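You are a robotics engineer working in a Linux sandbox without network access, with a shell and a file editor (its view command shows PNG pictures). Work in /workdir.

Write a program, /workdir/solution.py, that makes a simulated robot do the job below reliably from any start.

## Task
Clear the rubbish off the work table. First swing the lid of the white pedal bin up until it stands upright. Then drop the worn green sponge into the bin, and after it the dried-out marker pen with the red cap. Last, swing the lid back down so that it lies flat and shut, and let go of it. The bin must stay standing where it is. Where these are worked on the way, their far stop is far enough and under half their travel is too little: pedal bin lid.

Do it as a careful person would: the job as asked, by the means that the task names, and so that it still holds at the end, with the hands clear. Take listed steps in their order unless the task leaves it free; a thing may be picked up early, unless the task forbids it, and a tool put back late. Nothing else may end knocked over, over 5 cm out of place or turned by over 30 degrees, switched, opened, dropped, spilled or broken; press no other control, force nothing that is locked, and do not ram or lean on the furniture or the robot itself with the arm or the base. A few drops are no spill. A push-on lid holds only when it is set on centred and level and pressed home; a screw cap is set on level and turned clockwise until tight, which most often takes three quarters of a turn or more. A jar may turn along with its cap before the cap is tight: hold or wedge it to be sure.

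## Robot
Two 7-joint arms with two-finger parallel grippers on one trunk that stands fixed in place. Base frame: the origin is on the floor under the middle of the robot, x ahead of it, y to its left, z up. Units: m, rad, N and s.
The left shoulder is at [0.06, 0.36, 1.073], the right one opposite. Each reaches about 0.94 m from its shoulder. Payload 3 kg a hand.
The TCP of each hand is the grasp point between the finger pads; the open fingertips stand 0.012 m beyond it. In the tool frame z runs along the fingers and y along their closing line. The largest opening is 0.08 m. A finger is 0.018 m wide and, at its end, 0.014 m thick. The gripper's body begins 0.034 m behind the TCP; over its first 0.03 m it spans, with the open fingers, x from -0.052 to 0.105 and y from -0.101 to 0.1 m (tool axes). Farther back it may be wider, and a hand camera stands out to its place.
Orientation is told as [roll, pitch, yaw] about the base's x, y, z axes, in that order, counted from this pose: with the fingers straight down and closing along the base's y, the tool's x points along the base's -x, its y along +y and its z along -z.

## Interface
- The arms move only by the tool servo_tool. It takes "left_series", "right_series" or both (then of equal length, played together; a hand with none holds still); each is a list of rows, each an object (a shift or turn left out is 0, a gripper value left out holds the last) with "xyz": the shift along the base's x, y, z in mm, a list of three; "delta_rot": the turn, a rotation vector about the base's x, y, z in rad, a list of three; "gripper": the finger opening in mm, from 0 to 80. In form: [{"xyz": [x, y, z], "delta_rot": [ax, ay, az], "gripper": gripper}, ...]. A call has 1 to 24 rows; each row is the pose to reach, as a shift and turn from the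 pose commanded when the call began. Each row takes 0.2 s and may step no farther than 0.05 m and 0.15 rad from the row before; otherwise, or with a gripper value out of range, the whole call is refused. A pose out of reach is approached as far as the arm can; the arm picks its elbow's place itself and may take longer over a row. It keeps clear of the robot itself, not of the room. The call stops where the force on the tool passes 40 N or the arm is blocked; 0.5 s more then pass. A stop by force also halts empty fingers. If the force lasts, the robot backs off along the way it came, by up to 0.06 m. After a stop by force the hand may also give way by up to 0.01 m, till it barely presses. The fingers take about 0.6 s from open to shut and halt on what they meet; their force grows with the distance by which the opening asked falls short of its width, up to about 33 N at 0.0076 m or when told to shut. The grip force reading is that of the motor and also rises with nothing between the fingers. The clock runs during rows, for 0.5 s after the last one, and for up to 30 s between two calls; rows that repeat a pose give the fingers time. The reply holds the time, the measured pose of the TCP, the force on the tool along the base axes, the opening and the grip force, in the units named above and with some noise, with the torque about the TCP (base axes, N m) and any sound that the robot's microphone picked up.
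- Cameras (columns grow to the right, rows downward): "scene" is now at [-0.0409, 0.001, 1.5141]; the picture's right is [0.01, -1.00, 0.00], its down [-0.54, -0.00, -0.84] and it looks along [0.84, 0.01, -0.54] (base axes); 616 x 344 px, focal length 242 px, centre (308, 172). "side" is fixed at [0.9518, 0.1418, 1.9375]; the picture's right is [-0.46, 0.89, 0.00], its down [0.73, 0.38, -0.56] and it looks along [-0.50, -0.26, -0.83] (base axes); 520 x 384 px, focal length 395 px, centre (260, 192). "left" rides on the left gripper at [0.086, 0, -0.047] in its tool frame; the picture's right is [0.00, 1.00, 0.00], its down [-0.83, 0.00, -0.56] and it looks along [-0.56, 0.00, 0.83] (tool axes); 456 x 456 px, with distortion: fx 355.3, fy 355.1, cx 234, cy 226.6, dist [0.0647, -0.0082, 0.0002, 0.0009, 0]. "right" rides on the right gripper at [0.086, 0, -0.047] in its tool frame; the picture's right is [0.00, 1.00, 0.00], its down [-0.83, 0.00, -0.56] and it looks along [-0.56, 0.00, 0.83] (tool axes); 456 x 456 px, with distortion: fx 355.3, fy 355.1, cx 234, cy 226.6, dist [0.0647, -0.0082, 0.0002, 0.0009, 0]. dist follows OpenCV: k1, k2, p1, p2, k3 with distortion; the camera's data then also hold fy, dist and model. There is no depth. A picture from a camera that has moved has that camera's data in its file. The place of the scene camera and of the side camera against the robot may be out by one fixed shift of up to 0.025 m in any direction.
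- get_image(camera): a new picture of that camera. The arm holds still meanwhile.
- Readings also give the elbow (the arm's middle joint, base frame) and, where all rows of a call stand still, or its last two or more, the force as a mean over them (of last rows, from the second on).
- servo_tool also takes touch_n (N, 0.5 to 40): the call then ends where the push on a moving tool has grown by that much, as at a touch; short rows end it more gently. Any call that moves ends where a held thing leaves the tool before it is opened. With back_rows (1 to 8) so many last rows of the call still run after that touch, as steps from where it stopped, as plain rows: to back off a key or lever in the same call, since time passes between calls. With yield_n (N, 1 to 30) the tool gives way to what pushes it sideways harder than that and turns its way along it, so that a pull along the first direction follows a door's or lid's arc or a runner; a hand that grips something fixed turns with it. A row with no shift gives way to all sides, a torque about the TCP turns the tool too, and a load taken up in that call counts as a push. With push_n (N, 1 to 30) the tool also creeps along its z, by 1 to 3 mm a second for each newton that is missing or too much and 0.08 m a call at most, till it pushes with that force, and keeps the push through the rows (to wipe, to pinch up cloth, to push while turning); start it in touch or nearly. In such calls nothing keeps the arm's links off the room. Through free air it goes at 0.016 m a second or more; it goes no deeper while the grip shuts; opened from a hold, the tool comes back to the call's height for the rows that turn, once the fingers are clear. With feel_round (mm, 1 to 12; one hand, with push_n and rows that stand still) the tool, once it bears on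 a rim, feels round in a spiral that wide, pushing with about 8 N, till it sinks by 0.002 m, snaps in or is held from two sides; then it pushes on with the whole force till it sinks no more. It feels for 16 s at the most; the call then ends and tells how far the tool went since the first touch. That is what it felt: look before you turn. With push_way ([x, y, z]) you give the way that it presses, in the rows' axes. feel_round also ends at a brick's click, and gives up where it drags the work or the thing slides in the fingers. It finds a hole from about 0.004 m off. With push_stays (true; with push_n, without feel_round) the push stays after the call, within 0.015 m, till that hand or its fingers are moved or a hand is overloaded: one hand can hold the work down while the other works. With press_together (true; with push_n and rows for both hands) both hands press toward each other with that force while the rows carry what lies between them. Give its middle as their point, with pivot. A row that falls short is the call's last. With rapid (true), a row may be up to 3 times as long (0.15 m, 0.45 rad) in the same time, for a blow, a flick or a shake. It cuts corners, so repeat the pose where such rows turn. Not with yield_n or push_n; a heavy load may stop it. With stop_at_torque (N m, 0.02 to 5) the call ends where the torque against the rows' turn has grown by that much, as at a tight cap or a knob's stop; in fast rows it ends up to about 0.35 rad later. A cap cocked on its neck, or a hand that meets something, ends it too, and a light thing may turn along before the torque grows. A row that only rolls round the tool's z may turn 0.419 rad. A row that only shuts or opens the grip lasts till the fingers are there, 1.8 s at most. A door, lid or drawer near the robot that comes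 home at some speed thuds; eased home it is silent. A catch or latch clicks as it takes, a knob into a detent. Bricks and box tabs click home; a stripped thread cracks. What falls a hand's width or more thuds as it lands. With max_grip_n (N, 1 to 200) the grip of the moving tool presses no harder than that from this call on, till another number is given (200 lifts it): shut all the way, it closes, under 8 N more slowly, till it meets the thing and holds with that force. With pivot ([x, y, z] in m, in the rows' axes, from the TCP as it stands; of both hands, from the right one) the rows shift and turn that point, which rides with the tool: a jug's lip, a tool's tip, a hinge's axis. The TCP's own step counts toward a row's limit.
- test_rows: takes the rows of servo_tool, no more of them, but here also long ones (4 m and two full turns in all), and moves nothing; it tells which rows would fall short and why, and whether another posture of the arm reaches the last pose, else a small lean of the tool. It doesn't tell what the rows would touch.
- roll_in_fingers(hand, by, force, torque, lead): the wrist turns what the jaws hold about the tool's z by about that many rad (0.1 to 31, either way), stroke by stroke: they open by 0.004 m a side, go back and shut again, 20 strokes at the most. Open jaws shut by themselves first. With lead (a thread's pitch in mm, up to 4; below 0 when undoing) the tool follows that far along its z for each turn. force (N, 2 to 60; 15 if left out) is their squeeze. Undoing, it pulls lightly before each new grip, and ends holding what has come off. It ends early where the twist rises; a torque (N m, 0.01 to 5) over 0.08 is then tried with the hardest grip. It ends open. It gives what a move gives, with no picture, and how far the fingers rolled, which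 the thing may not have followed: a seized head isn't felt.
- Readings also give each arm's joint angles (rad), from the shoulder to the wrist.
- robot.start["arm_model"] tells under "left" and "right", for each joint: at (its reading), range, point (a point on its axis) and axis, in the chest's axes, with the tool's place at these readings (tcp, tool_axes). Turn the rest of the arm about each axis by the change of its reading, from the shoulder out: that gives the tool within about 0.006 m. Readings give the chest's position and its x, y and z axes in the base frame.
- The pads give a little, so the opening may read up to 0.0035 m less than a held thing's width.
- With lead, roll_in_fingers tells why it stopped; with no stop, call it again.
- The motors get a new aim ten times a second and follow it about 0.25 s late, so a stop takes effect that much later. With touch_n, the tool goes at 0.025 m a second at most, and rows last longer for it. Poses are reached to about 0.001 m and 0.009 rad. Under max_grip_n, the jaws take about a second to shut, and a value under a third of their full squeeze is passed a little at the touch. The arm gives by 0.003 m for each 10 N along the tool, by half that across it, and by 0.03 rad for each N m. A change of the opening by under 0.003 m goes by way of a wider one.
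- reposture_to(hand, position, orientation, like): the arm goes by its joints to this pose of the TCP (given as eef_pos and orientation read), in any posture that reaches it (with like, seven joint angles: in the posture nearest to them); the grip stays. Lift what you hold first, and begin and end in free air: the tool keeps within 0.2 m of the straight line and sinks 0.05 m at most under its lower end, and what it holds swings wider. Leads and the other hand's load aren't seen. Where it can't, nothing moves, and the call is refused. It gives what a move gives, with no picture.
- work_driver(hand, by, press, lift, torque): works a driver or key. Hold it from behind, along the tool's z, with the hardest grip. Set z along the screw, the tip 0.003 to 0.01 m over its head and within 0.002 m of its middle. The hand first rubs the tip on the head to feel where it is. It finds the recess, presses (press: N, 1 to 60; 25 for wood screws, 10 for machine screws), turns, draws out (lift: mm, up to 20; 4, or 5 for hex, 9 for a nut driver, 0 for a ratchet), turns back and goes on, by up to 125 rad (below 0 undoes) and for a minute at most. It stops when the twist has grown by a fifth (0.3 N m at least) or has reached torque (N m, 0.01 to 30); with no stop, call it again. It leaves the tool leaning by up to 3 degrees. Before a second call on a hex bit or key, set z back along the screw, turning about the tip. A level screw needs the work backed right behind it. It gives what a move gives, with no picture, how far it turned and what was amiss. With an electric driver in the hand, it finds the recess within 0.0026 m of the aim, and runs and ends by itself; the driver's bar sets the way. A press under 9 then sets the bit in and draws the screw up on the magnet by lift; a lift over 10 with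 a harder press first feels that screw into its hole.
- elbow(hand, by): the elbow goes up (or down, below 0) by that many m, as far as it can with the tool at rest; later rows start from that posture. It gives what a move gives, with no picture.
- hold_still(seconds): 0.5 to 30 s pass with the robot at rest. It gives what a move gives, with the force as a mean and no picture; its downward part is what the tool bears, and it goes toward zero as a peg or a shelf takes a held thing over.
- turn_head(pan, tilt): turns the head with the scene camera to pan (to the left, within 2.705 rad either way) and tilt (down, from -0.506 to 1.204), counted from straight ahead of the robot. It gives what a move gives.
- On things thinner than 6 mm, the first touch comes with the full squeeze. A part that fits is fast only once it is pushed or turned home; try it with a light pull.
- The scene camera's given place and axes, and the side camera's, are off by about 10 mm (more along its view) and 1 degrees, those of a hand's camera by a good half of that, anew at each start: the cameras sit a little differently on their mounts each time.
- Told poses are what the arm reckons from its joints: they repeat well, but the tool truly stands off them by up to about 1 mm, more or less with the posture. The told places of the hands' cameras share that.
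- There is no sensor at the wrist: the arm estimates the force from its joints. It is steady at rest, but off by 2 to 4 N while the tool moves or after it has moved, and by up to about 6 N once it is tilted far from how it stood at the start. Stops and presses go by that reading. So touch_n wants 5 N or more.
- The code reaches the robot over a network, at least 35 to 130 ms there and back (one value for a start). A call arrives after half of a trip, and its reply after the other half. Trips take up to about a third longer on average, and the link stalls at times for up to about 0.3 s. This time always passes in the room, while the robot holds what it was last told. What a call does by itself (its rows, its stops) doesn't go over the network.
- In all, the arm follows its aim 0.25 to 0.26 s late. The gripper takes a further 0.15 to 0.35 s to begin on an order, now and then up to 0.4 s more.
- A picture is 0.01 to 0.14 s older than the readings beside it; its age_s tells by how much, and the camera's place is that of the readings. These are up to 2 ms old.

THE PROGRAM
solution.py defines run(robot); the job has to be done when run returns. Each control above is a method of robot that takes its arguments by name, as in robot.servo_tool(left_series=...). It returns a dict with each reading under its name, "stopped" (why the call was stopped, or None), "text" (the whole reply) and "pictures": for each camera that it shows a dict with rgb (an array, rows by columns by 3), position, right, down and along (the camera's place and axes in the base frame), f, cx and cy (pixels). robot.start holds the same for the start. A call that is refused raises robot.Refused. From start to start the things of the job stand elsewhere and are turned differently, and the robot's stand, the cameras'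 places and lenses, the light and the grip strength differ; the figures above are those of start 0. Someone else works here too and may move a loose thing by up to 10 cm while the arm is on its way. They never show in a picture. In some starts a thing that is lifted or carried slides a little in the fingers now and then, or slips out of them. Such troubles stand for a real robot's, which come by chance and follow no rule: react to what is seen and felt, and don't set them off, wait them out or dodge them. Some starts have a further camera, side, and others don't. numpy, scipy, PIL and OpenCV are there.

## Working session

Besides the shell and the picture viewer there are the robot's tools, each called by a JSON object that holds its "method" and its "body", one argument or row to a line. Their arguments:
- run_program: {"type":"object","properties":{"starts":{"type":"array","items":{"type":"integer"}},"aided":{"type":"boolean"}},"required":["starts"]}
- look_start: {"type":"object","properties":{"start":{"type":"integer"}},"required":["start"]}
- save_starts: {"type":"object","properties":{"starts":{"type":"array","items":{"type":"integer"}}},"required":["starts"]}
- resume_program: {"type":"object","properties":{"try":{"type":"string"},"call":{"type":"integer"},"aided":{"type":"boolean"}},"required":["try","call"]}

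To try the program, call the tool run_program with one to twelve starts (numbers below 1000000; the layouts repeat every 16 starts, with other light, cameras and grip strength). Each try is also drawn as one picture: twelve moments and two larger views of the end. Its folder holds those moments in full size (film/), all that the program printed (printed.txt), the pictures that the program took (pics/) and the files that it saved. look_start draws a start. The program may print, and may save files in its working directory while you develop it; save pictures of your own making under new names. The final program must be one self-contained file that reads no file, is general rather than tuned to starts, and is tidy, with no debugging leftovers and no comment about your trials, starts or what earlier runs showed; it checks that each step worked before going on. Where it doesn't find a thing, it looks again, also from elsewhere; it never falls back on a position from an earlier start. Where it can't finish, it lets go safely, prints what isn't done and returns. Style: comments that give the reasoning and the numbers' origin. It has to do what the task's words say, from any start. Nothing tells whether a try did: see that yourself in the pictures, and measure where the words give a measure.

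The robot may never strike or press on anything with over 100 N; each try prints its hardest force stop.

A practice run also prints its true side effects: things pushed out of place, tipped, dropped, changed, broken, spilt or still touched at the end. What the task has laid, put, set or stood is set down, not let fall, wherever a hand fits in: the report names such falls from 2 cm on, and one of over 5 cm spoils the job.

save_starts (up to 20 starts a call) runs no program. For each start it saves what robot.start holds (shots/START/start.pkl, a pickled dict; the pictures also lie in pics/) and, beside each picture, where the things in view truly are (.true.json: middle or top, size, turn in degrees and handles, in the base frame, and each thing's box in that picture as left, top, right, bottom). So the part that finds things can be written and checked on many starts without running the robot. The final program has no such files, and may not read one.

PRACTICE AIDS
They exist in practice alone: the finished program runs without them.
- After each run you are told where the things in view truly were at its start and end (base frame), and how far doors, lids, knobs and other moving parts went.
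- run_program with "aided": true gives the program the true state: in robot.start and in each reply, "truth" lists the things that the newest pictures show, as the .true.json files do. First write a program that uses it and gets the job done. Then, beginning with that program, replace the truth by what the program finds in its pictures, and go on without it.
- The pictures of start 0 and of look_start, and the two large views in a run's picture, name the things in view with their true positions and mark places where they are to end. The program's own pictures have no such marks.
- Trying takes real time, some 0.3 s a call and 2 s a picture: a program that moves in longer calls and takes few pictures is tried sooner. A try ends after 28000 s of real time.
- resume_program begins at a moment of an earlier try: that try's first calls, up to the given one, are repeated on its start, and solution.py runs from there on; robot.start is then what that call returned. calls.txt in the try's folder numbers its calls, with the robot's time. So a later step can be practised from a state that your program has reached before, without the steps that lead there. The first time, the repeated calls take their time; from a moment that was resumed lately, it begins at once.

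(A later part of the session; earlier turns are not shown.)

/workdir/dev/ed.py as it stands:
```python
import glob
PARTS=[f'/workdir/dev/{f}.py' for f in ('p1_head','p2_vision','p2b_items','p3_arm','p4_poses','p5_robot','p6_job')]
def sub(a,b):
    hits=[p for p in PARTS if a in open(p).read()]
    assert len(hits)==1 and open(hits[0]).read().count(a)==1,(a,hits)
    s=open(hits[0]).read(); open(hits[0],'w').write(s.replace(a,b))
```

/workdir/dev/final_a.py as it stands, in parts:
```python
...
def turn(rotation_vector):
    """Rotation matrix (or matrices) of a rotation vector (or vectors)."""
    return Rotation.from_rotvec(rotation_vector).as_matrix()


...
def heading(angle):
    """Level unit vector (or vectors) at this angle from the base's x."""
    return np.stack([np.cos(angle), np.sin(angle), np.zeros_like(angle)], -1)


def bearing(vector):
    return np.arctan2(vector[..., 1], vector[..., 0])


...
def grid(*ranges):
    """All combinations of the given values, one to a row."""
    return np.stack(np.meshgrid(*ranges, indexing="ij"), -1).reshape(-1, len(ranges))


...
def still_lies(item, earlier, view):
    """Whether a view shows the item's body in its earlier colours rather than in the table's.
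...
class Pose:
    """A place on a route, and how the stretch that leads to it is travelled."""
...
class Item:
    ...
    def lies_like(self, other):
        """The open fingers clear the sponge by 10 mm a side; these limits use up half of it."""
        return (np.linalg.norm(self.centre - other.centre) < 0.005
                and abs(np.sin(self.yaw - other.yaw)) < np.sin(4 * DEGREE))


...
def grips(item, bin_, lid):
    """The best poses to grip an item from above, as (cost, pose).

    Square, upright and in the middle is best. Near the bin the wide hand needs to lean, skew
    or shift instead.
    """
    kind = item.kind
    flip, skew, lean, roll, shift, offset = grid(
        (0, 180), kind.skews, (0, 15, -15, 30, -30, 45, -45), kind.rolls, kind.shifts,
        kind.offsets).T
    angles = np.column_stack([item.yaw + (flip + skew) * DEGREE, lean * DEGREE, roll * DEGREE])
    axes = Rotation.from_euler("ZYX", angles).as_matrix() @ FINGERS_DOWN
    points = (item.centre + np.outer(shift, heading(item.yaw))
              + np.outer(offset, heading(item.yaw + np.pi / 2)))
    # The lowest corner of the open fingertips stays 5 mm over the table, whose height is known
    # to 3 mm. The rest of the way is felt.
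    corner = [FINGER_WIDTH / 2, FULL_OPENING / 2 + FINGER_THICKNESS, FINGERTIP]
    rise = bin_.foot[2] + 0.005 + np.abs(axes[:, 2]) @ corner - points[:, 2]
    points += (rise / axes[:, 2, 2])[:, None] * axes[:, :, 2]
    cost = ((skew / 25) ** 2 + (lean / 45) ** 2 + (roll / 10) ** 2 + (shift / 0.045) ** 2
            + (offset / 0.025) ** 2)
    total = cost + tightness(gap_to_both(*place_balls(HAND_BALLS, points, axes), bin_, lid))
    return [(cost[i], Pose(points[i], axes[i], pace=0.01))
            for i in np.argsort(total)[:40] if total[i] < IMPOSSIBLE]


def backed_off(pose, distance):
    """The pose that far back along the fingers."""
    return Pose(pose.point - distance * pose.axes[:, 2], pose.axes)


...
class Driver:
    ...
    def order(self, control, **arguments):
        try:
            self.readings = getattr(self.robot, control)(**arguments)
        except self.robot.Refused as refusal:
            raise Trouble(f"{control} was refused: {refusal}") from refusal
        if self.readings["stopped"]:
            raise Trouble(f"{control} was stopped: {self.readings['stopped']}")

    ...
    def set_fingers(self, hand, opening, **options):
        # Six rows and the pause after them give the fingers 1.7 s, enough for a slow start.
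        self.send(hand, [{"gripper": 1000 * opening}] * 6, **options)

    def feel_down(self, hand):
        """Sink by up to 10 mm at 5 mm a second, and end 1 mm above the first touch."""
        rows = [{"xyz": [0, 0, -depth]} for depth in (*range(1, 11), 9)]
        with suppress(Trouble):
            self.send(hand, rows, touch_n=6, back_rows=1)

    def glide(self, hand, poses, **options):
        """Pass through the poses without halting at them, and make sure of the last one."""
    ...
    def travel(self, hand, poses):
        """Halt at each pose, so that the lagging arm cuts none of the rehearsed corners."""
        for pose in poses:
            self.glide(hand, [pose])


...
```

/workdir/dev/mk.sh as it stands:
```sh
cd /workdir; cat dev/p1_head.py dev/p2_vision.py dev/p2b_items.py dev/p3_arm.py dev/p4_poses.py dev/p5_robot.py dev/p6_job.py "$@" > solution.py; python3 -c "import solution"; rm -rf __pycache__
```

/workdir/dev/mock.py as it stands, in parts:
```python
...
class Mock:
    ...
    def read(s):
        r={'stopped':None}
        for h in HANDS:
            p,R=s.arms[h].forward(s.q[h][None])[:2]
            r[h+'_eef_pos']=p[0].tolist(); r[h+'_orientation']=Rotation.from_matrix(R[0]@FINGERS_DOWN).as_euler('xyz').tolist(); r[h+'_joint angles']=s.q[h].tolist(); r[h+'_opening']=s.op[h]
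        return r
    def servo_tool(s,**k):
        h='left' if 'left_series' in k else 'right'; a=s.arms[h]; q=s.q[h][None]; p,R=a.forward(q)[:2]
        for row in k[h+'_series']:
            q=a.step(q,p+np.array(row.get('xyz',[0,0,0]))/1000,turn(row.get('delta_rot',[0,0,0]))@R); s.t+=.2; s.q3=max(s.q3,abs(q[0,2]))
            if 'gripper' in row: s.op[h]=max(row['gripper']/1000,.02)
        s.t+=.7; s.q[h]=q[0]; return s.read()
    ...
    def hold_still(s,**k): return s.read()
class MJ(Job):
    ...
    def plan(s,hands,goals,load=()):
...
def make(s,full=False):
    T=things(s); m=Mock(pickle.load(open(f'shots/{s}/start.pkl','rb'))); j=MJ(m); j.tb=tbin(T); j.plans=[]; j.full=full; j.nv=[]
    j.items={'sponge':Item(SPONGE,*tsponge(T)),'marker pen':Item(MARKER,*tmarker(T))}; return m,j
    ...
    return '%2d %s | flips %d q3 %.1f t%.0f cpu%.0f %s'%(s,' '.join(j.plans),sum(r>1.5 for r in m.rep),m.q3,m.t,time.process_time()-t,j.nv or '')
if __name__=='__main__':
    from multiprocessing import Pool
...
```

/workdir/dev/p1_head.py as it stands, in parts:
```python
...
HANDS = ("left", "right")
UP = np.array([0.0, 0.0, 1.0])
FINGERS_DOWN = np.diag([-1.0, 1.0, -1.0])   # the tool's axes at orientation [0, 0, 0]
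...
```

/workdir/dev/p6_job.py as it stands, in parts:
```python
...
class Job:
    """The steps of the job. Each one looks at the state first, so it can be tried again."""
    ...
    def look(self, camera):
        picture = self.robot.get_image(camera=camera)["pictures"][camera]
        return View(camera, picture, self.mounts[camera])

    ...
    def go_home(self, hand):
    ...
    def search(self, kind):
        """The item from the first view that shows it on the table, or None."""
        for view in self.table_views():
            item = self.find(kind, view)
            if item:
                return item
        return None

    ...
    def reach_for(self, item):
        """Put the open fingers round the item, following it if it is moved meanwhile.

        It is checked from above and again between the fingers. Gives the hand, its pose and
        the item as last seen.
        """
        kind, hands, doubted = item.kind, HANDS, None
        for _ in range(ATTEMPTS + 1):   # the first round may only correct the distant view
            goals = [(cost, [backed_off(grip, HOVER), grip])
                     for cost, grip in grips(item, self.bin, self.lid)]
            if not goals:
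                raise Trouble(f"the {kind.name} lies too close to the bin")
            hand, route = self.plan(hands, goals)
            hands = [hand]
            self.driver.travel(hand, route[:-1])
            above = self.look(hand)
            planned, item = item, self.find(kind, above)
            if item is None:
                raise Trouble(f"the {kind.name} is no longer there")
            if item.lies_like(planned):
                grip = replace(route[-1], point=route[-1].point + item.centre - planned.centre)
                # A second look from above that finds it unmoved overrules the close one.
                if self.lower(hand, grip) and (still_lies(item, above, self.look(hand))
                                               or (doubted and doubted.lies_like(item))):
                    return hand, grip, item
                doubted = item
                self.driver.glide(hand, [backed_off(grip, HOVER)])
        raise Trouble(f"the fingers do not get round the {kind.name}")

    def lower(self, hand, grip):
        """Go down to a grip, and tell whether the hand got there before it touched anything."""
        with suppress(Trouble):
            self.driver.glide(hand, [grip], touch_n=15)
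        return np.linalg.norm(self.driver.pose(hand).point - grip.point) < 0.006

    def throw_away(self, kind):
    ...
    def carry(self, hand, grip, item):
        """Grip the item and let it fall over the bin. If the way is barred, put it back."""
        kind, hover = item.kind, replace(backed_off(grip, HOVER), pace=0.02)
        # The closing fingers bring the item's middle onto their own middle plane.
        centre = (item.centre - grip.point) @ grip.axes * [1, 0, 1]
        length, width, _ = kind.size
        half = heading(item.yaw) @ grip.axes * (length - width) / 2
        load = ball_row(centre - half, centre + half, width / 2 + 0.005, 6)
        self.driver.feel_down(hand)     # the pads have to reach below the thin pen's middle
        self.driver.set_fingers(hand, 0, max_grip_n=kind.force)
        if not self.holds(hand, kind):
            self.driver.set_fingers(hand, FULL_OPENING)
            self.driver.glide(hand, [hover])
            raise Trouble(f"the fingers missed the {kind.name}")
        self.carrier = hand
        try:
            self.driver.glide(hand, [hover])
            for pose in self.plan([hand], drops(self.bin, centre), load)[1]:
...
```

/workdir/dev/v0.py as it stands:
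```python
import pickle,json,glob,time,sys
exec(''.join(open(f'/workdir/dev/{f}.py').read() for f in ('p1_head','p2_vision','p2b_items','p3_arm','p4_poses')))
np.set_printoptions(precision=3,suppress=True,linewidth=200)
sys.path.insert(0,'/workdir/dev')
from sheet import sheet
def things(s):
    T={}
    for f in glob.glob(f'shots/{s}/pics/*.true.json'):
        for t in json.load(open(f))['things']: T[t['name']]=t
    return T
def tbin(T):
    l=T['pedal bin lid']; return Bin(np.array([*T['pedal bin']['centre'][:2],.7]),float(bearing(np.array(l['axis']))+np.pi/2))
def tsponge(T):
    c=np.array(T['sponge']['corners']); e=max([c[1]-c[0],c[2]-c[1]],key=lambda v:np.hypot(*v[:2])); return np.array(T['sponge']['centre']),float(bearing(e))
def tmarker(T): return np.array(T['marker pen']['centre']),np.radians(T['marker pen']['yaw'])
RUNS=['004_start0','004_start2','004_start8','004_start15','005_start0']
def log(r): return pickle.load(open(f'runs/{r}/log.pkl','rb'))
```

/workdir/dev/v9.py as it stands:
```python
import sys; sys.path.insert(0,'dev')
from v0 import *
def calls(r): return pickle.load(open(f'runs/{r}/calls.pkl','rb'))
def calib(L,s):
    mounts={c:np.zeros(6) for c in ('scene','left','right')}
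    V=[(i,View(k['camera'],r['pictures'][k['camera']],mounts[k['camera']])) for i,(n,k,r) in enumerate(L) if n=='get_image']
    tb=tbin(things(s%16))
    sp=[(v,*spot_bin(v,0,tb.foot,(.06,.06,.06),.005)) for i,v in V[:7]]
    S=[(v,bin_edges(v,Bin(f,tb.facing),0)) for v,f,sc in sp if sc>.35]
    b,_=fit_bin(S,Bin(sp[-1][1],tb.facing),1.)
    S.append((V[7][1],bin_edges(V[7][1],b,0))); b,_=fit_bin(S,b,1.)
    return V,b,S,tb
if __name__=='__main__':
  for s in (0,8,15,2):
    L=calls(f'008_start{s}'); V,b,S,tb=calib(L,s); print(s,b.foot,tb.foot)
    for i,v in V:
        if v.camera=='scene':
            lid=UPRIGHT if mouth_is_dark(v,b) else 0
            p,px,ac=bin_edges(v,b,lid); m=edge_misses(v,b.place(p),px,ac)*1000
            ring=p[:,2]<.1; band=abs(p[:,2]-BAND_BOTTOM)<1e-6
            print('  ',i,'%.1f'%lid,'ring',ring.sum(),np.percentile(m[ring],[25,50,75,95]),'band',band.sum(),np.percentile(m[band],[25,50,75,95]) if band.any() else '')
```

```bash
cd /workdir && cat > solution.py <<'E'
def run(robot):
    for i in range(22):
        r=robot.servo_tool(left_series=[{"xyz":[0,0,-.4]}]*3)
        print(i,r['left_eef_pos'][2],r['left_contact_force'],r['stopped'])
        if r['left_contact_force'][2]>16 or r['stopped']: break
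    robot.servo_tool(left_series=[{"xyz":[0,0,8]}]*2)
E
cat > dev/w6.py <<'E'
import sys; sys.path.insert(0,'dev')
from v9 import *
for r in sorted(glob.glob('runs/*/calls.pkl')):
    r=r.split('/')[1]
    if r[:3] not in ('012','019','023'): continue
    L=calls(r)
    for i,(n,k,x) in enumerate(L):
        if k.get('touch_n')==6:
            h='left' if 'left_series' in k else 'right'
            print(r,h,L[i-2][2][h+'_eef_pos'][2],x[h+'_eef_pos'][2],x[h+'_contact_force'],np.degrees(x[h+'_orientation'][:2]).round(),(x['stopped'] or '')[:75])
E
python3 dev/w6.py | head -12
```

```text
012_start10 right 0.7245 0.7213 [-1.3, -0.9, -0.2] [-8. 30.] 
012_start10 left 0.7159 0.7136 [-0.1, 1.5, 0.1] [-0. -0.] 
012_start11 right 0.7158 0.7133 [1.3, 0.1, 0.5] [0. 0.] 
012_start11 left 0.716 0.7136 [1.0, 0.0, 0.5] [-0.  0.] 
012_start12 right 0.7183 0.7135 [0.0, -0.4, 1.4] [ 0. -0.] 
012_start12 left 0.7185 0.7134 [-0.3, -0.1, -0.4] [-0. -0.] 
012_start13 right 0.7169 0.7148 [0.9, 0.8, 0.0] [ 0. 15.] 
012_start13 left 0.716 0.7136 [-0.5, 1.6, 0.8] [0. 0.] 
012_start14 right 0.7191 0.7163 [0.7, -1.2, -0.2] [ 0. 15.] 
012_start14 left 0.7173 0.7136 [-0.2, -0.5, 0.8] [-0.  0.] 
012_start9 right 0.7167 0.7137 [-1.0, -0.4, -1.3] [ 0. -0.] 
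012_start9 left 0.7156 0.7133 [2.0, -0.4, 1.0] [0. 0.] 
```

{"method": "resume_program", "body": {
  "try": "022_start39",
  "call": 104
}}

```text
start 39: the program ran to its end; ended at 193 s after 23 calls; force stops 0; side effects: none; picture: runs/028_start39/film.png
truly, at the start (base frame, m): pedal bin lid middle [0.599, -0.1, 1.063], turned to -0.0 degrees (shut 0.0, open 94.0); sponge middle [0.528, -0.365, 0.716]; pedal bin middle [0.6, -0.1, 0.872], turned -90.0 degrees; marker pen middle [0.558, 0.131, 0.709], turned 104.0 degrees
truly, at the end (base frame, m): pedal bin lid middle [0.748, -0.1, 1.174], turned to 94.0 degrees (shut 0.0, open 94.0); pedal bin middle [0.6, -0.1, 0.872], turned -90.0 degrees; marker pen middle [0.508, 0.163, 0.709], turned 109.0 degrees; pedal middle [0.45, -0.1, 0.739], turned to -0.0 degrees (shut 0.0, open 6.0); second spring dish middle [0.82, -0.1, 0.714], turned -90.0 degrees
truly, parts that move: pedal bin lid turns from 0 (shut) to 94 (open) degrees: -0 at the start, -0 to 94 on the way, 94 at the end; pedal turns from 0 (shut) to 6 (open) degrees: -0 at the start, -0 to -0 on the way, -0 at the end
0 0.7166 [-0.4, -0.9, 1.4] None
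1 0.7166 [-0.4, -1.0, 1.4] None
2 0.7157 [-0.4, -0.7, 1.2] None
3 0.7157 [-0.4, -0.4, 1.1] None
4 0.7157 [-0.3, -0.6, 1.0] None
5 0.7149 [-0.1, -0.2, 0.8] None
6 0.7149 [0.0, -0.5, 1.1] None
7 0.7137 [-0.5, -1.0, 1.2] None
8 0.7137 [-0.8, -0.9, 0.9] None
9 0.7124 [-0.2, -0.8, 0.9] None
10 0.7126 [-0.5, -0.6, 0.8] None
11 0.7126 [-0.4, -0.6, 0.7] None
12 0.7122 [-0.8, -0.7, 2.4] None
13 0.7122 [-0.5, -0.9, 2.6] None
14 0.7122 [-0.8, -0.9, 3.2] None
15 0.7122 [-1.7, 0.4, 6.6] None
16 0.7122 [-0.7, 0.2, 5.7] None
17 0.7122 [-1.3, 0.3, 5.9] None
18 0.7122 [-3.5, 1.1, 9.2] None
19 0.7122 [-3.3, 0.9, 9.4] None
20 0.7122 [-3.3, 0.8, 9.3] None
21 0.7122 [-4.1, 1.5, 11.6] None
```

```bash
cd /workdir && cat > solution.py <<'E'
def run(robot):
    z0=robot.start['left_eef_pos'][2]
    for step in (1,0.5,0.3):
        out=[]
        for i in range(10):
            n=min(23,int(10/step))
            rows=[{"xyz":[0,0,-step*k]} for k in range(1,n+1)]+[{"xyz":[0,0,-step*n+1]}]
            r=robot.servo_tool(left_series=rows,touch_n=6,back_rows=1)
            z=r['left_eef_pos'][2]
            out.append('%.4f%s'%(z,'!' if 'limit' in (r['stopped'] or '') else ''))
            r=robot.servo_tool(left_series=[{"xyz":[0,0,1000*(z0-z)+.13*(i%5)-.3]}]*2)
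        print(step,out)
    print(r['text'][-300:])
E
```

```text
(no output)
```

{"method": "resume_program", "body": {
  "try": "022_start39",
  "call": 105
}}

```text
start 39: the program crashed; ended at 244 s after 37 calls; force stops 1, the hardest at 40 N; side effects: none; picture: runs/029_start39/film.png
truly, at the start (base frame, m): pedal bin lid middle [0.599, -0.1, 1.063], turned to -0.0 degrees (shut 0.0, open 94.0); sponge middle [0.528, -0.365, 0.716]; pedal bin middle [0.6, -0.1, 0.872], turned -90.0 degrees; marker pen middle [0.558, 0.131, 0.709], turned 104.0 degrees
truly, at the end (base frame, m): pedal bin lid middle [0.748, -0.1, 1.174], turned to 94.0 degrees (shut 0.0, open 94.0); pedal bin middle [0.6, -0.1, 0.872], turned -90.0 degrees; marker pen middle [0.508, 0.163, 0.709], turned 109.0 degrees; pedal middle [0.45, -0.1, 0.739], turned to -0.0 degrees (shut 0.0, open 6.0); second spring dish middle [0.82, -0.1, 0.714], turned -90.0 degrees
truly, parts that move: pedal bin lid turns from 0 (shut) to 94 (open) degrees: -0 at the start, -0 to 94 on the way, 94 at the end; pedal turns from 0 (shut) to 6 (open) degrees: -0 at the start, -0 to -0 on the way, -0 at the end
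1 ['0.7125!', '0.7134', '0.7134', '0.7132', '0.7134', '0.7135', '0.7135', '0.7133', '0.7134', '0.7134']
Traceback (most recent call last):
  File "solution.py", line 8, in run
    r=robot.servo_tool(left_series=rows,touch_n=6,back_rows=1)
Refused: the controller broke the call off; the robot may have moved
```

```bash
cd /workdir && tail -22 runs/029_start39/calls.txt | cut -c1-200; cat > solution.py <<'E'
def run(robot):
    z0=robot.start['left_eef_pos'][2]
    for step in (0.5,0.3):
        out=[]
        for i in range(12):
            n=min(23,int(10/step))
            rows=[{"xyz":[0,0,-step*k]} for k in range(1,n+1)]+[{"xyz":[0,0,-step*n+1]}]
            try: r=robot.servo_tool(left_series=rows,touch_n=6,back_rows=1)
            except robot.Refused as e:
                r=robot.hold_still(seconds=.5); out.append('REFUSED %s %s'%(e,r['left_contact_force']))
            z=r['left_eef_pos'][2]
            out.append('%.4f%s'%(z,'!' if 'limit' in (r['stopped'] or '') else ''))
            r=robot.servo_tool(left_series=[{"xyz":[0,0,1000*(z0-z)+.13*(i%5)-.3]}]*2)
        print(step,out)
    print(r['text'][-300:])
E
```

```text
120 193.6 s servo_tool
121 194.6 s servo_tool
122 197.4 s servo_tool
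123 198.3 s servo_tool
124 201.1 s servo_tool
125 202.1 s servo_tool
126 206.1 s servo_tool
127 207.1 s servo_tool
128 210.9 s servo_tool
129 211.9 s servo_tool
130 215.7 s servo_tool
131 216.7 s servo_tool
132 220.6 s servo_tool
133 221.5 s servo_tool
134 225.5 s servo_tool
135 226.5 s servo_tool
136 230.4 s servo_tool
137 231.5 s servo_tool
138 234.7 s servo_tool
139 235.7 s servo_tool
140 239.6 s servo_tool
141 240.6 s servo_tool
```

{"method": "resume_program", "body": {
  "try": "022_start39",
  "call": 105
}}

```text
start 39: the program ran to its end; ended at 301 s after 49 calls; force stops 0; side effects: none; picture: runs/030_start39/film.png
truly, at the start (base frame, m): pedal bin lid middle [0.599, -0.1, 1.063], turned to -0.0 degrees (shut 0.0, open 94.0); sponge middle [0.528, -0.365, 0.716]; pedal bin middle [0.6, -0.1, 0.872], turned -90.0 degrees; marker pen middle [0.558, 0.131, 0.709], turned 104.0 degrees
truly, at the end (base frame, m): pedal bin lid middle [0.748, -0.1, 1.174], turned to 94.0 degrees (shut 0.0, open 94.0); pedal bin middle [0.6, -0.1, 0.872], turned -90.0 degrees; marker pen middle [0.508, 0.163, 0.709], turned 109.0 degrees; pedal middle [0.45, -0.1, 0.739], turned to -0.0 degrees (shut 0.0, open 6.0); second spring dish middle [0.82, -0.1, 0.714], turned -90.0 degrees
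truly, parts that move: pedal bin lid turns from 0 (shut) to 94 (open) degrees: -0 at the start, -0 to 94 on the way, 94 at the end; pedal turns from 0 (shut) to 6 (open) degrees: -0 at the start, -0 to -0 on the way, -0 at the end
0.5 ['0.7135', '0.7134', '0.7134', '0.7132', '0.7134', '0.7135', '0.7133', '0.7133', '0.7133', '0.7134', '0.7134', '0.7133']
0.3 ['0.7135', '0.7135', '0.7134', '0.7135', '0.7135', 'REFUSED the controller broke the call off; the robot may have moved [-1.2, 0.2, 0.4]', '0.7124', '0.7134', '0.7135', '0.7134', '0.7133', '0.7135', '0.7132']
91, 2.257, 0.068, 1.695, -0.332]
right_elbow: [-0.096, -0.2859, 1.35]
left joints allow a turn about the tool's z of: [3.665, -3.665]
chest position: [-0.0, 0.0002, 1.0729]
chest axes: [[1.0, 0.0, 0.0], [0.0, 1.0, 0.0], [0.0, 0.0, 1.0]]
head pan, tilt: [0.0, 0.7]
stops so far: 1, the hardest at 40 N
```

```bash
cd /workdir && python3 - <<'E'
import sys; sys.path.insert(0,'/workdir/dev')
from ed import *
sub('''        except self.robot.Refused as refusal:
            raise''','''        except self.robot.Refused as refusal:
            # The call may have been broken off on its way, so the old readings are void.
            self.readings = self.robot.hold_still(seconds=0.5)
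            raise''')
sub('''        """Sink by up to 10 mm at 5 mm a second, and end 1 mm above the first touch."""
        rows = [{"xyz": [0, 0, -depth]} for depth in (*range(1, 11), 9)]
''','''        """Sink by up to 10 mm, and end 1 mm above the first touch.

        Finger and table are both hard, so the tool goes at only 2.5 mm a second.
        """
        rows = [{"xyz": [0, 0, -0.5 * step]} for step in (*range(1, 21), 18)]
''')
sub('''                # A second look from above that finds it unmoved overrules the close one.
                if self.lower(hand, grip) and (still_lies(item, above, self.look(hand))
                                               or (doubted and doubted.lies_like(item))):
                    return hand, grip, item
''','''                # A second look from above that finds it unmoved overrules the close ones.
                sure = doubted is not None and doubted.lies_like(item)
                if self.lower(hand, grip, lambda: sure or still_lies(item, above, self.look(hand))):
                    return hand, grip, item
''')
sub('''    def lower(self, hand, grip):
        """Go down to a grip, and tell whether the hand got there before it touched anything."""
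        with suppress(Trouble):
            self.driver.glide(hand, [grip], touch_n=15)
        return np.linalg.norm(self.driver.pose(hand).point - grip.point) < 0.006
''','''    def lower(self, hand, grip, check=lambda: True):
        """Go down to a grip, and tell whether nothing was touched and the check held.

        The hand halts 18 mm short of it, with the fingertips still above a lying pen, and
        takes the rest at 10 mm a second. The check is made at both places.
        """
        for pose in (replace(backed_off(grip, 0.018), pace=0.01), replace(grip, pace=0.002)):
            with suppress(Trouble):
                self.driver.glide(hand, [pose], touch_n=15)
            if np.linalg.norm(self.driver.pose(hand).point - pose.point) > 0.006 or not check():
                return False
        return True
''')
sub('''        length, width, _ = kind.size
''','''        length, width, height = kind.size
''')
sub('''        self.driver.feel_down(hand)     # the pads have to reach below the thin pen's middle
''','''        if height < 0.02:   # the pads have to reach well below the middle of a thin thing
            self.driver.feel_down(hand)
''')
sub('''    # to 3 mm. The rest of the way is felt.''','''    # to 3 mm. For a thin thing, the rest of the way is felt.''')
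sub('''        It is checked from above and again between the fingers.''','''        It is checked from above and again on the way down.''')
E
sh dev/mk.sh; awk 'length>100{print FILENAME": "FNR": "length}' solution.py; grep -n -A28 'def reach_for' solution.py; sh dev/mk.sh dev/dbg.py
```

```text
1111:    def reach_for(self, item):
1112-        """Put the open fingers round the item, following it if it is moved meanwhile.
1113-
1114-        It is checked from above and again on the way down. Gives the hand, its pose and
1115-        the item as last seen.
1116-        """
1117-        kind, hands, doubted = item.kind, HANDS, None
1118-        for _ in range(ATTEMPTS + 1):   # the first round may only correct the distant view
1119-            goals = [(cost, [backed_off(grip, HOVER), grip])
1120-                     for cost, grip in grips(item, self.bin, self.lid)]
1121-            if not goals:
1122-                raise Trouble(f"the {kind.name} lies too close to the bin")
1123-            hand, route = self.plan(hands, goals)
1124-            hands = [hand]
1125-            self.driver.travel(hand, route[:-1])
1126-            above = self.look(hand)
1127-            planned, item = item, self.find(kind, above)
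1128-            if item is None:
1129-                raise Trouble(f"the {kind.name} is no longer there")
1130-            if item.lies_like(planned):
1131-                grip = replace(route[-1], point=route[-1].point + item.centre - planned.centre)
1132-                # A second look from above that finds it unmoved overrules the close ones.
1133-                sure = doubted is not None and doubted.lies_like(item)
1134-                if self.lower(hand, grip, lambda: sure or still_lies(item, above, self.look(hand))):
1135-                    return hand, grip, item
1136-                doubted = item
1137-                self.driver.glide(hand, [backed_off(grip, HOVER)])
1138-        raise Trouble(f"the fingers do not get round the {kind.name}")
1139-
```

{"method": "run_program", "body": {
  "starts": [44,45,46,47,50,52,53,56]
}}

```text
start 44: the program ran to its end; ended at 215 s after 131 calls; force stops 0; side effects: none; picture: runs/031_start44/film.png
truly, at the start (base frame, m): pedal bin lid middle [0.649, 0.0, 1.063], turned to -0.0 degrees (shut 0.0, open 94.0); sponge middle [0.605, -0.266, 0.716]; pedal bin middle [0.65, 0.0, 0.872], turned -90.0 degrees; marker pen middle [0.675, 0.256, 0.709], turned -50.0 degrees
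truly, at the end (base frame, m): pedal bin lid middle [0.649, 0.0, 1.063], turned to -0.0 degrees (shut 0.0, open 94.0); sponge middle [0.656, 0.005, 0.74]; pedal bin middle [0.65, 0.0, 0.872], turned -90.0 degrees; marker pen middle [0.642, 0.003, 0.765], turned -43.0 degrees
truly, parts that move: pedal bin lid turns from 0 (shut) to 94 (open) degrees: -0 at the start, -0 to 94 on the way, -0 at the end; pedal turns from 0 (shut) to 6 (open) degrees: -0 at the start, -0 to -0 on the way, -0 at the end; kitchen scale tare button slides from 0 (shut) to 2 (open) mm: -0 at the start, -0 to -0 on the way, -0 at the end
  [46] fit_bin [0.6501 0.0003 0.6996] 180.3 0.99
  [62] find sponge r [ 0.6054 -0.2642] 35
  [66] find sponge r [ 0.6062 -0.2649] 35
   [77 t=118] servo_tool ['heard: thud'] 
  [86] find marker l [0.6739 0.254 ] 130
  [90] find marker l [0.6805 0.2548] 131
  [94] find marker l [0.6796 0.2543] 130
   [106 t=166] servo_tool ['heard: thud'] 
  [113] area_inside 0.0006
Done: the sponge and the marker pen are in the bin, and its lid is shut.

start 45: the program ran to its end; ended at 235 s after 143 calls; force stops 0; side effects: none; picture: runs/031_start45/film.png
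truly, at the start (base frame, m): pedal bin lid middle [0.549, -0.1, 1.063], turned to -0.0 degrees (shut 0.0, open 94.0); sponge middle [0.458, -0.505, 0.716]; pedal bin middle [0.55, -0.1, 0.872], turned -90.0 degrees; marker pen middle [0.558, 0.151, 0.709], turned 173.0 degrees
truly, at the end (base frame, m): pedal bin lid middle [0.549, -0.1, 1.063], turned to -0.0 degrees (shut 0.0, open 94.0); sponge middle [0.559, -0.098, 0.74]; pedal bin middle [0.55, -0.1, 0.872], turned -90.0 degrees; marker pen middle [0.553, -0.182, 0.733], turned -175.0 degrees
truly, parts that move: pedal bin lid turns from 0 (shut) to 94 (open) degrees: -0 at the start, -0 to 94 on the way, -0 at the end; pedal turns from 0 (shut) to 6 (open) degrees: -0 at the start, -0 to -0 on the way, -0 at the end; kitchen scale tare button slides from 0 (shut) to 2 (open) mm: -0 at the start, -0 to -0 on the way, -0 at the end
  [45] fit_bin [ 0.5505 -0.0999  0.7016] 179.8 0.99
  [60] find sponge r [ 0.457 -0.505] 117
  [64] find sponge r [ 0.4591 -0.5069] 118
   [75 t=120] servo_tool ['heard: thud'] 
  [84] find marker l [0.5563 0.1517] 352
  [84] best_route 2.15 top 1.27
  [88] find marker l [0.5602 0.1503] 352
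  [90] still_lies False
Trying to drop the marker pen into the bin: the marker pen is no longer there.
  [101] find marker l [0.4812 0.1854] 349
  [105] find marker l [0.4843 0.1839] 349
   [117 t=182] servo_tool ['heard: thud'] 
Done: the sponge and the marker pen are in the bin, and its lid is shut.

start 46: the program ran to its end; ended at 213 s after 127 calls; force stops 0; side effects: none; picture: runs/031_start46/film.png
truly, at the start (base frame, m): pedal bin lid middle [0.549, -0.05, 1.063], turned to -0.0 degrees (shut 0.0, open 94.0); sponge middle [0.464, -0.422, 0.716]; pedal bin middle [0.55, -0.05, 0.872], turned -90.0 degrees; marker pen middle [0.471, 0.232, 0.709], turned 54.0 degrees
truly, at the end (base frame, m): pedal bin lid middle [0.549, -0.05, 1.063], turned to -0.0 degrees (shut 0.0, open 94.0); sponge middle [0.555, -0.044, 0.74]; pedal bin middle [0.55, -0.05, 0.872], turned -90.0 degrees; marker pen middle [0.626, -0.031, 0.733], turned 97.0 degrees
truly, parts that move: pedal bin lid turns from 0 (shut) to 94 (open) degrees: -0 at the start, -0 to 94 on the way, -0 at the end; pedal turns from 0 (shut) to 6 (open) degrees: -0 at the start, -0 to -0 on the way, -0 at the end; kitchen scale tare button slides from 0 (shut) to 2 (open) mm: -0 at the start, -0 to -0 on the way, -0 at the end
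  [45] fit_bin [ 0.5501 -0.0502  0.6995] 179.8 0.99
  [61] find sponge r [ 0.4648 -0.421 ] 75
  [65] find sponge r [ 0.4637 -0.4221] 74
   [76 t=115] servo_tool ['heard: thud'] 
  [85] find marker l [0.4694 0.2323] 234
  [89] find marker l [0.4733 0.2346] 234
   [101 t=159] servo_tool ['heard: thud'] 
  [109] area_inside 0.0006
Done: the sponge and the marker pen are in the bin, and its lid is shut.

start 47: the program ran to its end; ended at 227 s after 125 calls; force stops 0; side effects: none; picture: runs/031_start47/film.png
truly, at the start (base frame, m): pedal bin lid middle [0.571, -0.114, 1.063], turned to -0.0 degrees (shut 0.0, open 94.0); sponge middle [0.581, -0.465, 0.716]; pedal bin middle [0.571, -0.113, 0.872], turned -5.0 degrees; marker pen middle [0.584, 0.22, 0.709], turned -21.0 degrees
truly, at the end (base frame, m): pedal bin lid middle [0.571, -0.114, 1.063], turned to -0.0 degrees (shut 0.0, open 94.0); sponge middle [0.576, -0.105, 0.74]; pedal bin middle [0.571, -0.113, 0.872], turned -5.0 degrees; marker pen middle [0.566, -0.129, 0.764], turned 27.0 degrees
truly, parts that move: pedal bin lid turns from 0 (shut) to 94 (open) degrees: -0 at the start, -0 to 94 on the way, -0 at the end; pedal turns from 0 (shut) to 6 (open) degrees: -0 at the start, -0 to -0 on the way, -0 at the end; kitchen scale tare button slides from 0 (shut) to 2 (open) mm: -0 at the start, -0 to -0 on the way, -0 at the end
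  [45] fit_bin [ 0.5714 -0.1132  0.6998] 265.9 0.95
  [60] find sponge r [ 0.58  -0.467] 27
  [64] find sponge r [ 0.5828 -0.4656] 27
   [75 t=123] servo_tool ['heard: thud'] 
  [85] find marker l [0.5882 0.2212] 160
  [85] best_route 2.65 top 1.40
  [89] find marker l [0.5875 0.2174] 160
  [96] best_route 2.53 top 1.42
   [101 t=174] servo_tool ['heard: thud'] 
  [108] area_inside 0.0005
Done: the sponge and the marker pen are in the bin, and its lid is shut.

start 50: the program ran to its end; ended at 220 s after 126 calls; force stops 0; side effects: none; picture: runs/031_start50/film.png
truly, at the start (base frame, m): pedal bin lid middle [0.599, 0.05, 1.063], turned to -0.0 degrees (shut 0.0, open 94.0); sponge middle [0.678, -0.162, 0.716]; pedal bin middle [0.6, 0.05, 0.872], turned -90.0 degrees; marker pen middle [0.615, 0.352, 0.709], turned -15.0 degrees
truly, at the end (base frame, m): pedal bin lid middle [0.599, 0.05, 1.063], turned to -0.0 degrees (shut 0.0, open 94.0); sponge middle [0.62, 0.041, 0.74]; pedal bin middle [0.6, 0.05, 0.872], turned -90.0 degrees; marker pen middle [0.552, 0.056, 0.756], turned -10.0 degrees
truly, parts that move: pedal bin lid turns from 0 (shut) to 94 (open) degrees: -0 at the start, -0 to 94 on the way, -0 at the end; pedal turns from 0 (shut) to 6 (open) degrees: -0 at the start, -0 to -0 on the way, -0 at the end; kitchen scale tare button slides from 0 (shut) to 2 (open) mm: -0 at the start, -0 to -0 on the way, -0 at the end
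  [46] fit_bin [0.6    0.0497 0.7   ] 180.4 1.00
  [61] find sponge r [ 0.6746 -0.1635] 172
  [65] find sponge r [ 0.6785 -0.163 ] 172
  [71] best_route 2.37 top 1.37
   [76 t=126] servo_tool ['heard: thud'] 
  [85] find marker l [0.6171 0.3516] 165
  [89] find marker l [0.62   0.3525] 165
   [101 t=168] servo_tool ['heard: thud'] 
  [109] area_inside 0.0006
Done: the sponge and the marker pen are in the bin, and its lid is shut.

start 52: the program ran to its end; ended at 228 s after 126 calls; force stops 0; side effects: none; picture: runs/031_start52/film.png
truly, at the start (base frame, m): pedal bin lid middle [0.568, -0.086, 1.063], turned to -0.0 degrees (shut 0.0, open 94.0); sponge middle [0.689, -0.362, 0.716]; pedal bin middle [0.569, -0.086, 0.872], turned -88.0 degrees; marker pen middle [0.509, 0.155, 0.709], turned -72.0 degrees
truly, at the end (base frame, m): pedal bin lid middle [0.568, -0.086, 1.063], turned to -0.0 degrees (shut 0.0, open 94.0); sponge middle [0.551, -0.1, 0.74]; pedal bin middle [0.569, -0.086, 0.872], turned -87.0 degrees; marker pen middle [0.566, -0.069, 0.765], turned -36.0 degrees
truly, parts that move: pedal bin lid turns from 0 (shut) to 94 (open) degrees: -0 at the start, -0 to 94 on the way, -0 at the end; pedal turns from 0 (shut) to 6 (open) degrees: -0 at the start, -0 to -0 on the way, -0 at the end; kitchen scale tare button slides from 0 (shut) to 2 (open) mm: -0 at the start, -0 to -0 on the way, -0 at the end
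  [45] fit_bin [ 0.5688 -0.0852  0.6996] 182.9 0.99
  [60] find sponge r [ 0.6878 -0.3625] 61
  [64] find sponge r [ 0.6899 -0.3591] 61
   [75 t=126] servo_tool ['heard: thud'] 
  [84] find marker l [0.5108 0.1541] 109
  [84] best_route 2.31 top 1.43
  [88] find marker l [0.5104 0.1517] 108
   [100 t=174] servo_tool ['heard: thud'] 
  [108] area_inside 0.0005
Done: the sponge and the marker pen are in the bin, and its lid is shut.

start 53: the program ran to its end; ended at 221 s after 126 calls; force stops 0; side effects: none; picture: runs/031_start53/film.png
truly, at the start (base frame, m): pedal bin lid middle [0.599, -0.05, 1.063], turned to -0.0 degrees (shut 0.0, open 94.0); sponge middle [0.59, -0.393, 0.716]; pedal bin middle [0.6, -0.05, 0.872], turned -90.0 degrees; marker pen middle [0.642, 0.143, 0.709], turned 138.0 degrees
truly, at the end (base frame, m): pedal bin lid middle [0.599, -0.05, 1.063], turned to -0.0 degrees (shut 0.0, open 94.0); sponge middle [0.603, -0.046, 0.74]; pedal bin middle [0.6, -0.05, 0.872], turned -90.0 degrees; marker pen middle [0.546, -0.02, 0.732], turned 52.0 degrees
truly, parts that move: pedal bin lid turns from 0 (shut) to 94 (open) degrees: -0 at the start, -0 to 94 on the way, -0 at the end; pedal turns from 0 (shut) to 6 (open) degrees: -0 at the start, -0 to -0 on the way, -0 at the end; kitchen scale tare button slides from 0 (shut) to 2 (open) mm: -0 at the start, -0 to -0 on the way, -0 at the end
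  [45] fit_bin [ 0.5998 -0.0504  0.7018] 180.4 0.99
  [61] find sponge r [ 0.5922 -0.3927] 142
  [65] find sponge r [ 0.5911 -0.3938] 142
   [76 t=122] servo_tool ['heard: thud'] 
  [86] find marker l [0.6418 0.1403] 317
  [86] best_route 3.22 top 1.32
  [90] find marker l [0.6433 0.1419] 318
   [102 t=171] servo_tool ['heard: thud'] 
  [109] area_inside 0.0005
Done: the sponge and the marker pen are in the bin, and its lid is shut.

start 56: the program ran to its end; ended at 225 s after 129 calls; force stops 0; side effects: none; picture: runs/031_start56/film.png
truly, at the start (base frame, m): pedal bin lid middle [0.577, -0.107, 1.063], turned to -0.0 degrees (shut 0.0, open 94.0); sponge middle [0.662, -0.557, 0.716]; pedal bin middle [0.577, -0.108, 0.872], turned -174.0 degrees; marker pen middle [0.658, 0.106, 0.709], turned 28.0 degrees
truly, at the end (base frame, m): pedal bin lid middle [0.577, -0.107, 1.063], turned to -0.0 degrees (shut 0.0, open 94.0); sponge middle [0.579, -0.1, 0.74]; pedal bin middle [0.578, -0.108, 0.872], turned -174.0 degrees; marker pen middle [0.648, -0.125, 0.732], turned 91.0 degrees
truly, parts that move: pedal bin lid turns from 0 (shut) to 94 (open) degrees: -0 at the start, -0 to 94 on the way, -0 at the end; pedal turns from 0 (shut) to 6 (open) degrees: -0 at the start, -0 to -0 on the way, -0 at the end; kitchen scale tare button slides from 0 (shut) to 2 (open) mm: -0 at the start, -0 to -0 on the way, -0 at the end
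  [41] best_route 3.29 top 1.34
  [45] fit_bin [ 0.5764 -0.1077  0.7002] 95.8 0.97
  [61] find sponge r [ 0.6622 -0.5564] 27
  [65] find sponge r [ 0.6642 -0.5574] 27
  [71] best_route 2.12 top 1.42
   [76 t=126] servo_tool ['heard: thud'] 
  [85] find marker l [0.6523 0.1111] 208
  [89] find marker l [0.6584 0.1089] 208
  [93] find marker l [0.6586 0.1087] 207
   [105 t=177] servo_tool ['heard: thud'] 
  [112] area_inside 0.0005
  [113] best_route 2.71 top 1.35
Done: the sponge and the marker pen are in the bin, and its lid is shut.
```

```bash
cd /workdir && cat > dev/w7.py <<'E'
import sys; sys.path.insert(0,'dev')
from mock import *
def ok(a):
    kind,r,rel,sk=a
    K=replace(MARKER if kind=='m' else SPONGE,**sk)
    m,j=make(1); j.bin=j.tb; j.lid=UPRIGHT; j.sightings=[1]
    for h in HANDS: m.q[h]=HOME_JOINTS.copy()
    j.driver.readings=m.read()
    ang=100*DEGREE
    it=Item(K,j.bin.foot+r*heading(ang)+K.size[2]/2*UP,ang+np.pi/2+rel*DEGREE)
    L,W,_=K.size
    c=it.centre+grid(np.linspace(-L/2,L/2,9),(-W/2,W/2),[0])@turn(it.yaw*UP).T
    if np.hypot(*(c-j.bin.foot)[:,:2].T).min()<.124: return '  . '
    goals=[(cost,[backed_off(g,HOVER),g]) for cost,g in grips(it,j.bin,j.lid)]
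    if not goals: return '  X '
    try: j.plan(['left'],goals)
    except Trouble: return '  x '
    return '%3d '%len(goals)
if __name__=='__main__':
  from multiprocessing import Pool
  with Pool() as P:
    for kind,sk in (('m',{}),('m',dict(skews=(0,15,-15,30,-30,45,-45))),('s',{})):
        print(kind,sk)
        for r in (.135,.145,.155,.165,.175,.185,.195,.21,.225):
            print('%.3f'%r,''.join(P.map(ok,[(kind,r,rel,sk) for rel in range(0,91,10)])),flush=True)
E
OMP_NUM_THREADS=1 OPENBLAS_NUM_THREADS=1 python3 dev/w7.py
```

```text
m {}
0.135   X   1   .   .   .   .   .   .   .   . 
0.145   X   4   7   .   .   .   .   .   .   . 
0.155   6   8  19  31   .   .   .   .   .   . 
0.165   8  19  34  40   .   .   .   .   .   . 
0.175  24  34  40  40  40   .   .   .   .   . 
0.185  40  40  40  40  40  40  40   .   .   . 
0.195  40  40  40  40  40  40  40  40  40  40 
0.210  40  40  40  40  40  40  40  40  40  40 
0.225  40  40  40  40  40  40  40  40  40  40 
m {'skews': (0, 15, -15, 30, -30, 45, -45)}
0.135   2   3   .   .   .   .   .   .   .   . 
0.145   4   8  14   .   .   .   .   .   .   . 
0.155  24  22  32  40   .   .   .   .   .   . 
0.165  34  40  40  40   .   .   .   .   .   . 
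0.175  40  40  40  40  40   .   .   .   .   . 
0.185  40  40  40  40  40  40  40   .   .   . 
0.195  40  40  40  40  40  40  40  40  40  40 
0.210  40  40  40  40  40  40  40  40  40  40 
0.225  40  40  40  40  40  40  40  40  40  40 
s {}
0.135   .   .   .   .   .   .   .   .   .   . 
0.145   .   .   .   .   .   .   .   .   .   . 
0.155   X   .   .   .   .   .   .   .   .   . 
0.165   X   X   4   .   .   .   .   .   .   . 
0.175   X   1   7  19  34   .   .   .  40  40 
0.185   X   4  17  33  40  40  40  40  40  40 
0.195   2   6  25  40  40  40  40  40  40  40 
0.210  12  23  40  40  40  40  40  40  40  40 
0.225  40  40  40  40  40  40  40  40  40  40 
```

View /workdir/runs/022_start40/film.png

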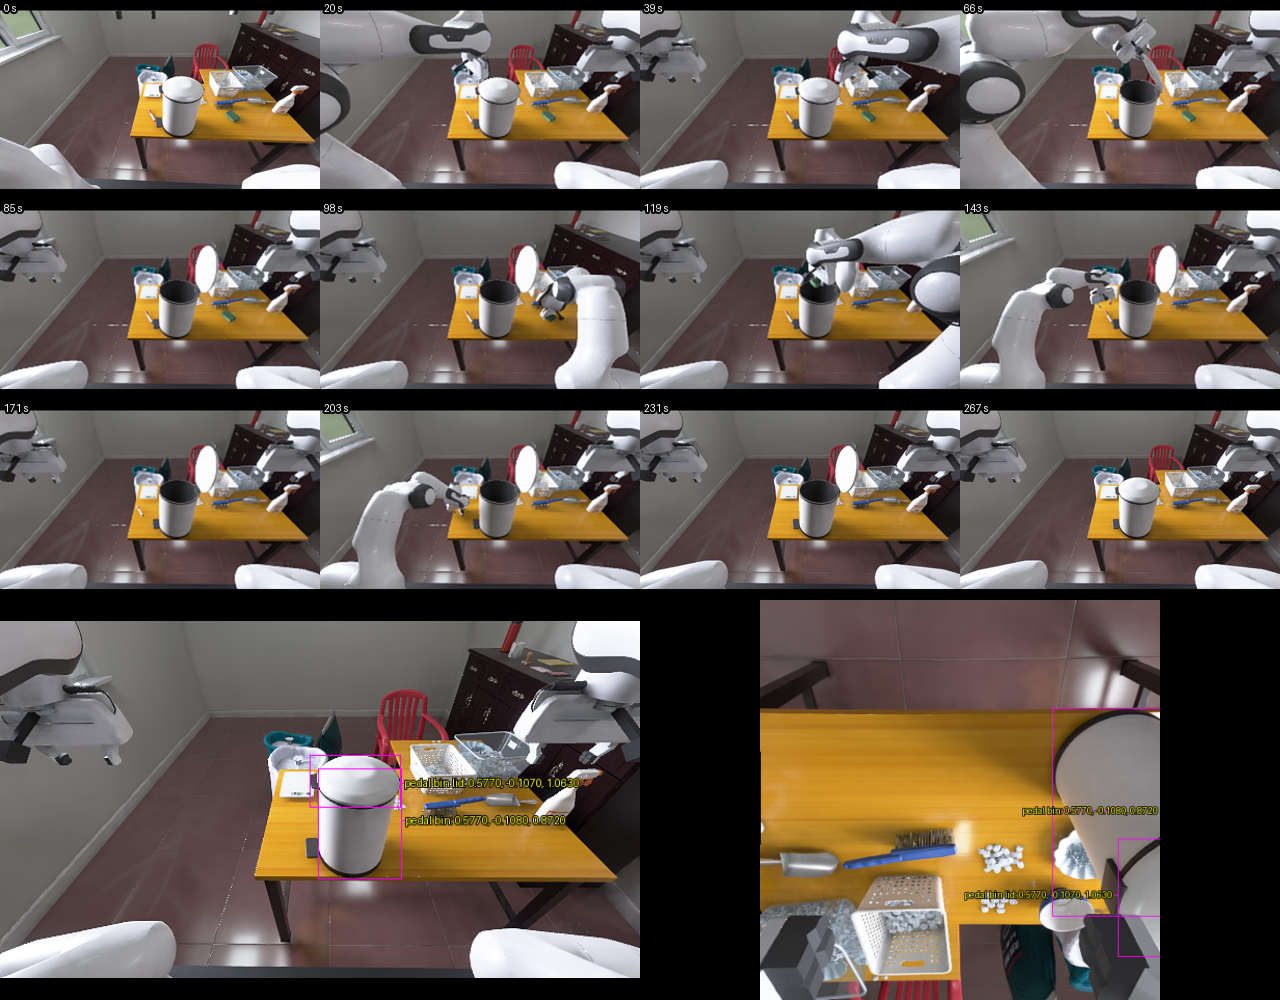

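```bash
cd /workdir && sh dev/mk.sh && cp solution.py dev/final_b.py && sed -i "s/for kind,sk in (.*/for kind,sk in (('s',dict(skews=(0,12,-12,24,-24),rolls=(0,8,-8),shifts=(0,.02,-.02,.035,-.035))),('s',dict(skews=(0,12,-12,24,-24),rolls=(0,8,-8,14,-14),shifts=(0,.02,-.02,.035,-.035)))):/; s/for r in (.135,.145,/for r in (/" dev/w7.py && OMP_NUM_THREADS=1 OPENBLAS_NUM_THREADS=1 python3 dev/w7.py; grep -n -A9 '^SPONGE' solution.py
```

```text
s {'skews': (0, 12, -12, 24, -24), 'rolls': (0, 8, -8), 'shifts': (0, 0.02, -0.02, 0.035, -0.035)}
0.155   X   .   .   .   .   .   .   .   .   . 
0.165   2   8  26   .   .   .   .   .   .   . 
0.175  10  19  40  40  40   .   .   .  40  40 
0.185  20  38  40  40  40  40  40  40  40  40 
0.195  40  40  40  40  40  40  40  40  40  40 
0.210  40  40  40  40  40  40  40  40  40  40 
0.225  40  40  40  40  40  40  40  40  40  40 
s {'skews': (0, 12, -12, 24, -24), 'rolls': (0, 8, -8, 14, -14), 'shifts': (0, 0.02, -0.02, 0.035, -0.035)}
0.155   4   .   .   .   .   .   .   .   .   . 
0.165  14  23  40   .   .   .   .   .   .   . 
0.175  30  40  40  40  40   .   .   .  40  40 
0.185  40  40  40  40  40  40  40  40  40  40 
0.195  40  40  40  40  40  40  40  40  40  40 
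0.210  40  40  40  40  40  40  40  40  40  40 
0.225  40  40  40  40  40  40  40  40  40  40 
750:SPONGE = Kind("sponge", find_sponge, is_green, coloured=0.03 ** 2,
751-              size=(0.09, 0.06, 0.03), held=(0.008, 0.068), force=12,
752-              skews=(0, 12, -12), rolls=(0, 8, -8), shifts=(0, 0.02, -0.02), offsets=(0,))
753-MARKER = Kind("marker pen", find_marker, is_red, coloured=0.01 ** 2,
754-              size=(0.135, 0.018, 0.018), held=(0.009, 0.032), force=30,
755-              skews=(0, 15, -15, 30, -30), rolls=(0,), shifts=(0, 0.02, -0.02, 0.04, -0.04),
756-              offsets=(0, 0.016, -0.016))
757-
758-
759-def grips(item, bin_, lid):
```

```bash
cd /workdir && python3 - <<'E'
import sys; sys.path.insert(0,'/workdir/dev')
from ed import *
sub('''              skews=(0, 12, -12), rolls=(0, 8, -8), shifts=(0, 0.02, -0.02), offsets=(0,))
''','''              skews=(0, 12, -12, 24, -24), rolls=(0, 8, -8, 14, -14),
              shifts=(0, 0.02, -0.02, 0.035, -0.035), offsets=(0,))
''')
sub('''              skews=(0, 15, -15, 30, -30), rolls=(0,), shifts=(0, 0.02, -0.02, 0.04, -0.04),
              offsets=(0, 0.016, -0.016))
''','''              skews=(0, 15, -15, 30, -30, 45, -45), rolls=(0,),
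              shifts=(0, 0.02, -0.02, 0.04, -0.04), offsets=(0, 0.016, -0.016))
''')
E
cat > dev/stress.py <<'E'

_ta=Job.throw_away; _done=set()
def _shove(job,kind):
    item=job.search(kind); b=job.bin; a=bearing(item.centre-b.foot); out=heading(a)
    if abs(np.cos(item.yaw-a))>.5: return
    r=np.linalg.norm((item.centre-b.foot)[:2]); W=kind.size[1]
    opts=[]
    for flip in (0,np.pi):
        ax=turn(0.6*heading(a+np.pi/2))@turn((a+flip)*UP)@FINGERS_DOWN
        at=lambda rr:Pose(b.foot+rr*out+.020*UP,ax,.004)
        p0,p1=at(r+W/2+.035),at(.125+W+.002+.012)
        opts.append((0.,[replace(p0,point=p0.point+.08*UP,pace=.035),p0,p1,replace(backed_off(p1,.08),pace=.01)]))
    hand,route=job.plan(HANDS,opts)
    job.driver.travel(hand,route[:3]); job.driver.set_fingers(hand,.03); job.driver.travel(hand,route[3:]); job.driver.set_fingers(hand,.08); job.go_home(hand)
    it=job.search(kind); print('SHOVED',kind.name,it and (np.linalg.norm((it.centre-b.foot)[:2]),np.degrees(it.yaw-bearing(it.centre-b.foot))%180-90))
def _t(job,kind):
    if kind.name not in _done:
        _done.add(kind.name); _shove(job,kind)
    _ta(job,kind)
Job.throw_away=_t
_ca=Job.carry
def _c(job,hand,grip,item):
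    e=Rotation.from_matrix(grip.axes@FINGERS_DOWN).as_euler('ZYX',degrees=True)
    print('GRIP skew %.0f lean %.0f roll %.0f'%((e[0]-np.degrees(item.yaw)+90)%180-90,e[1],e[2]),(grip.point-item.centre)@turn(item.yaw*UP))
    _ca(job,hand,grip,item)
Job.carry=_c
E
sh dev/mk.sh dev/dbg.py dev/stress.py
```

```text
(no output)
```

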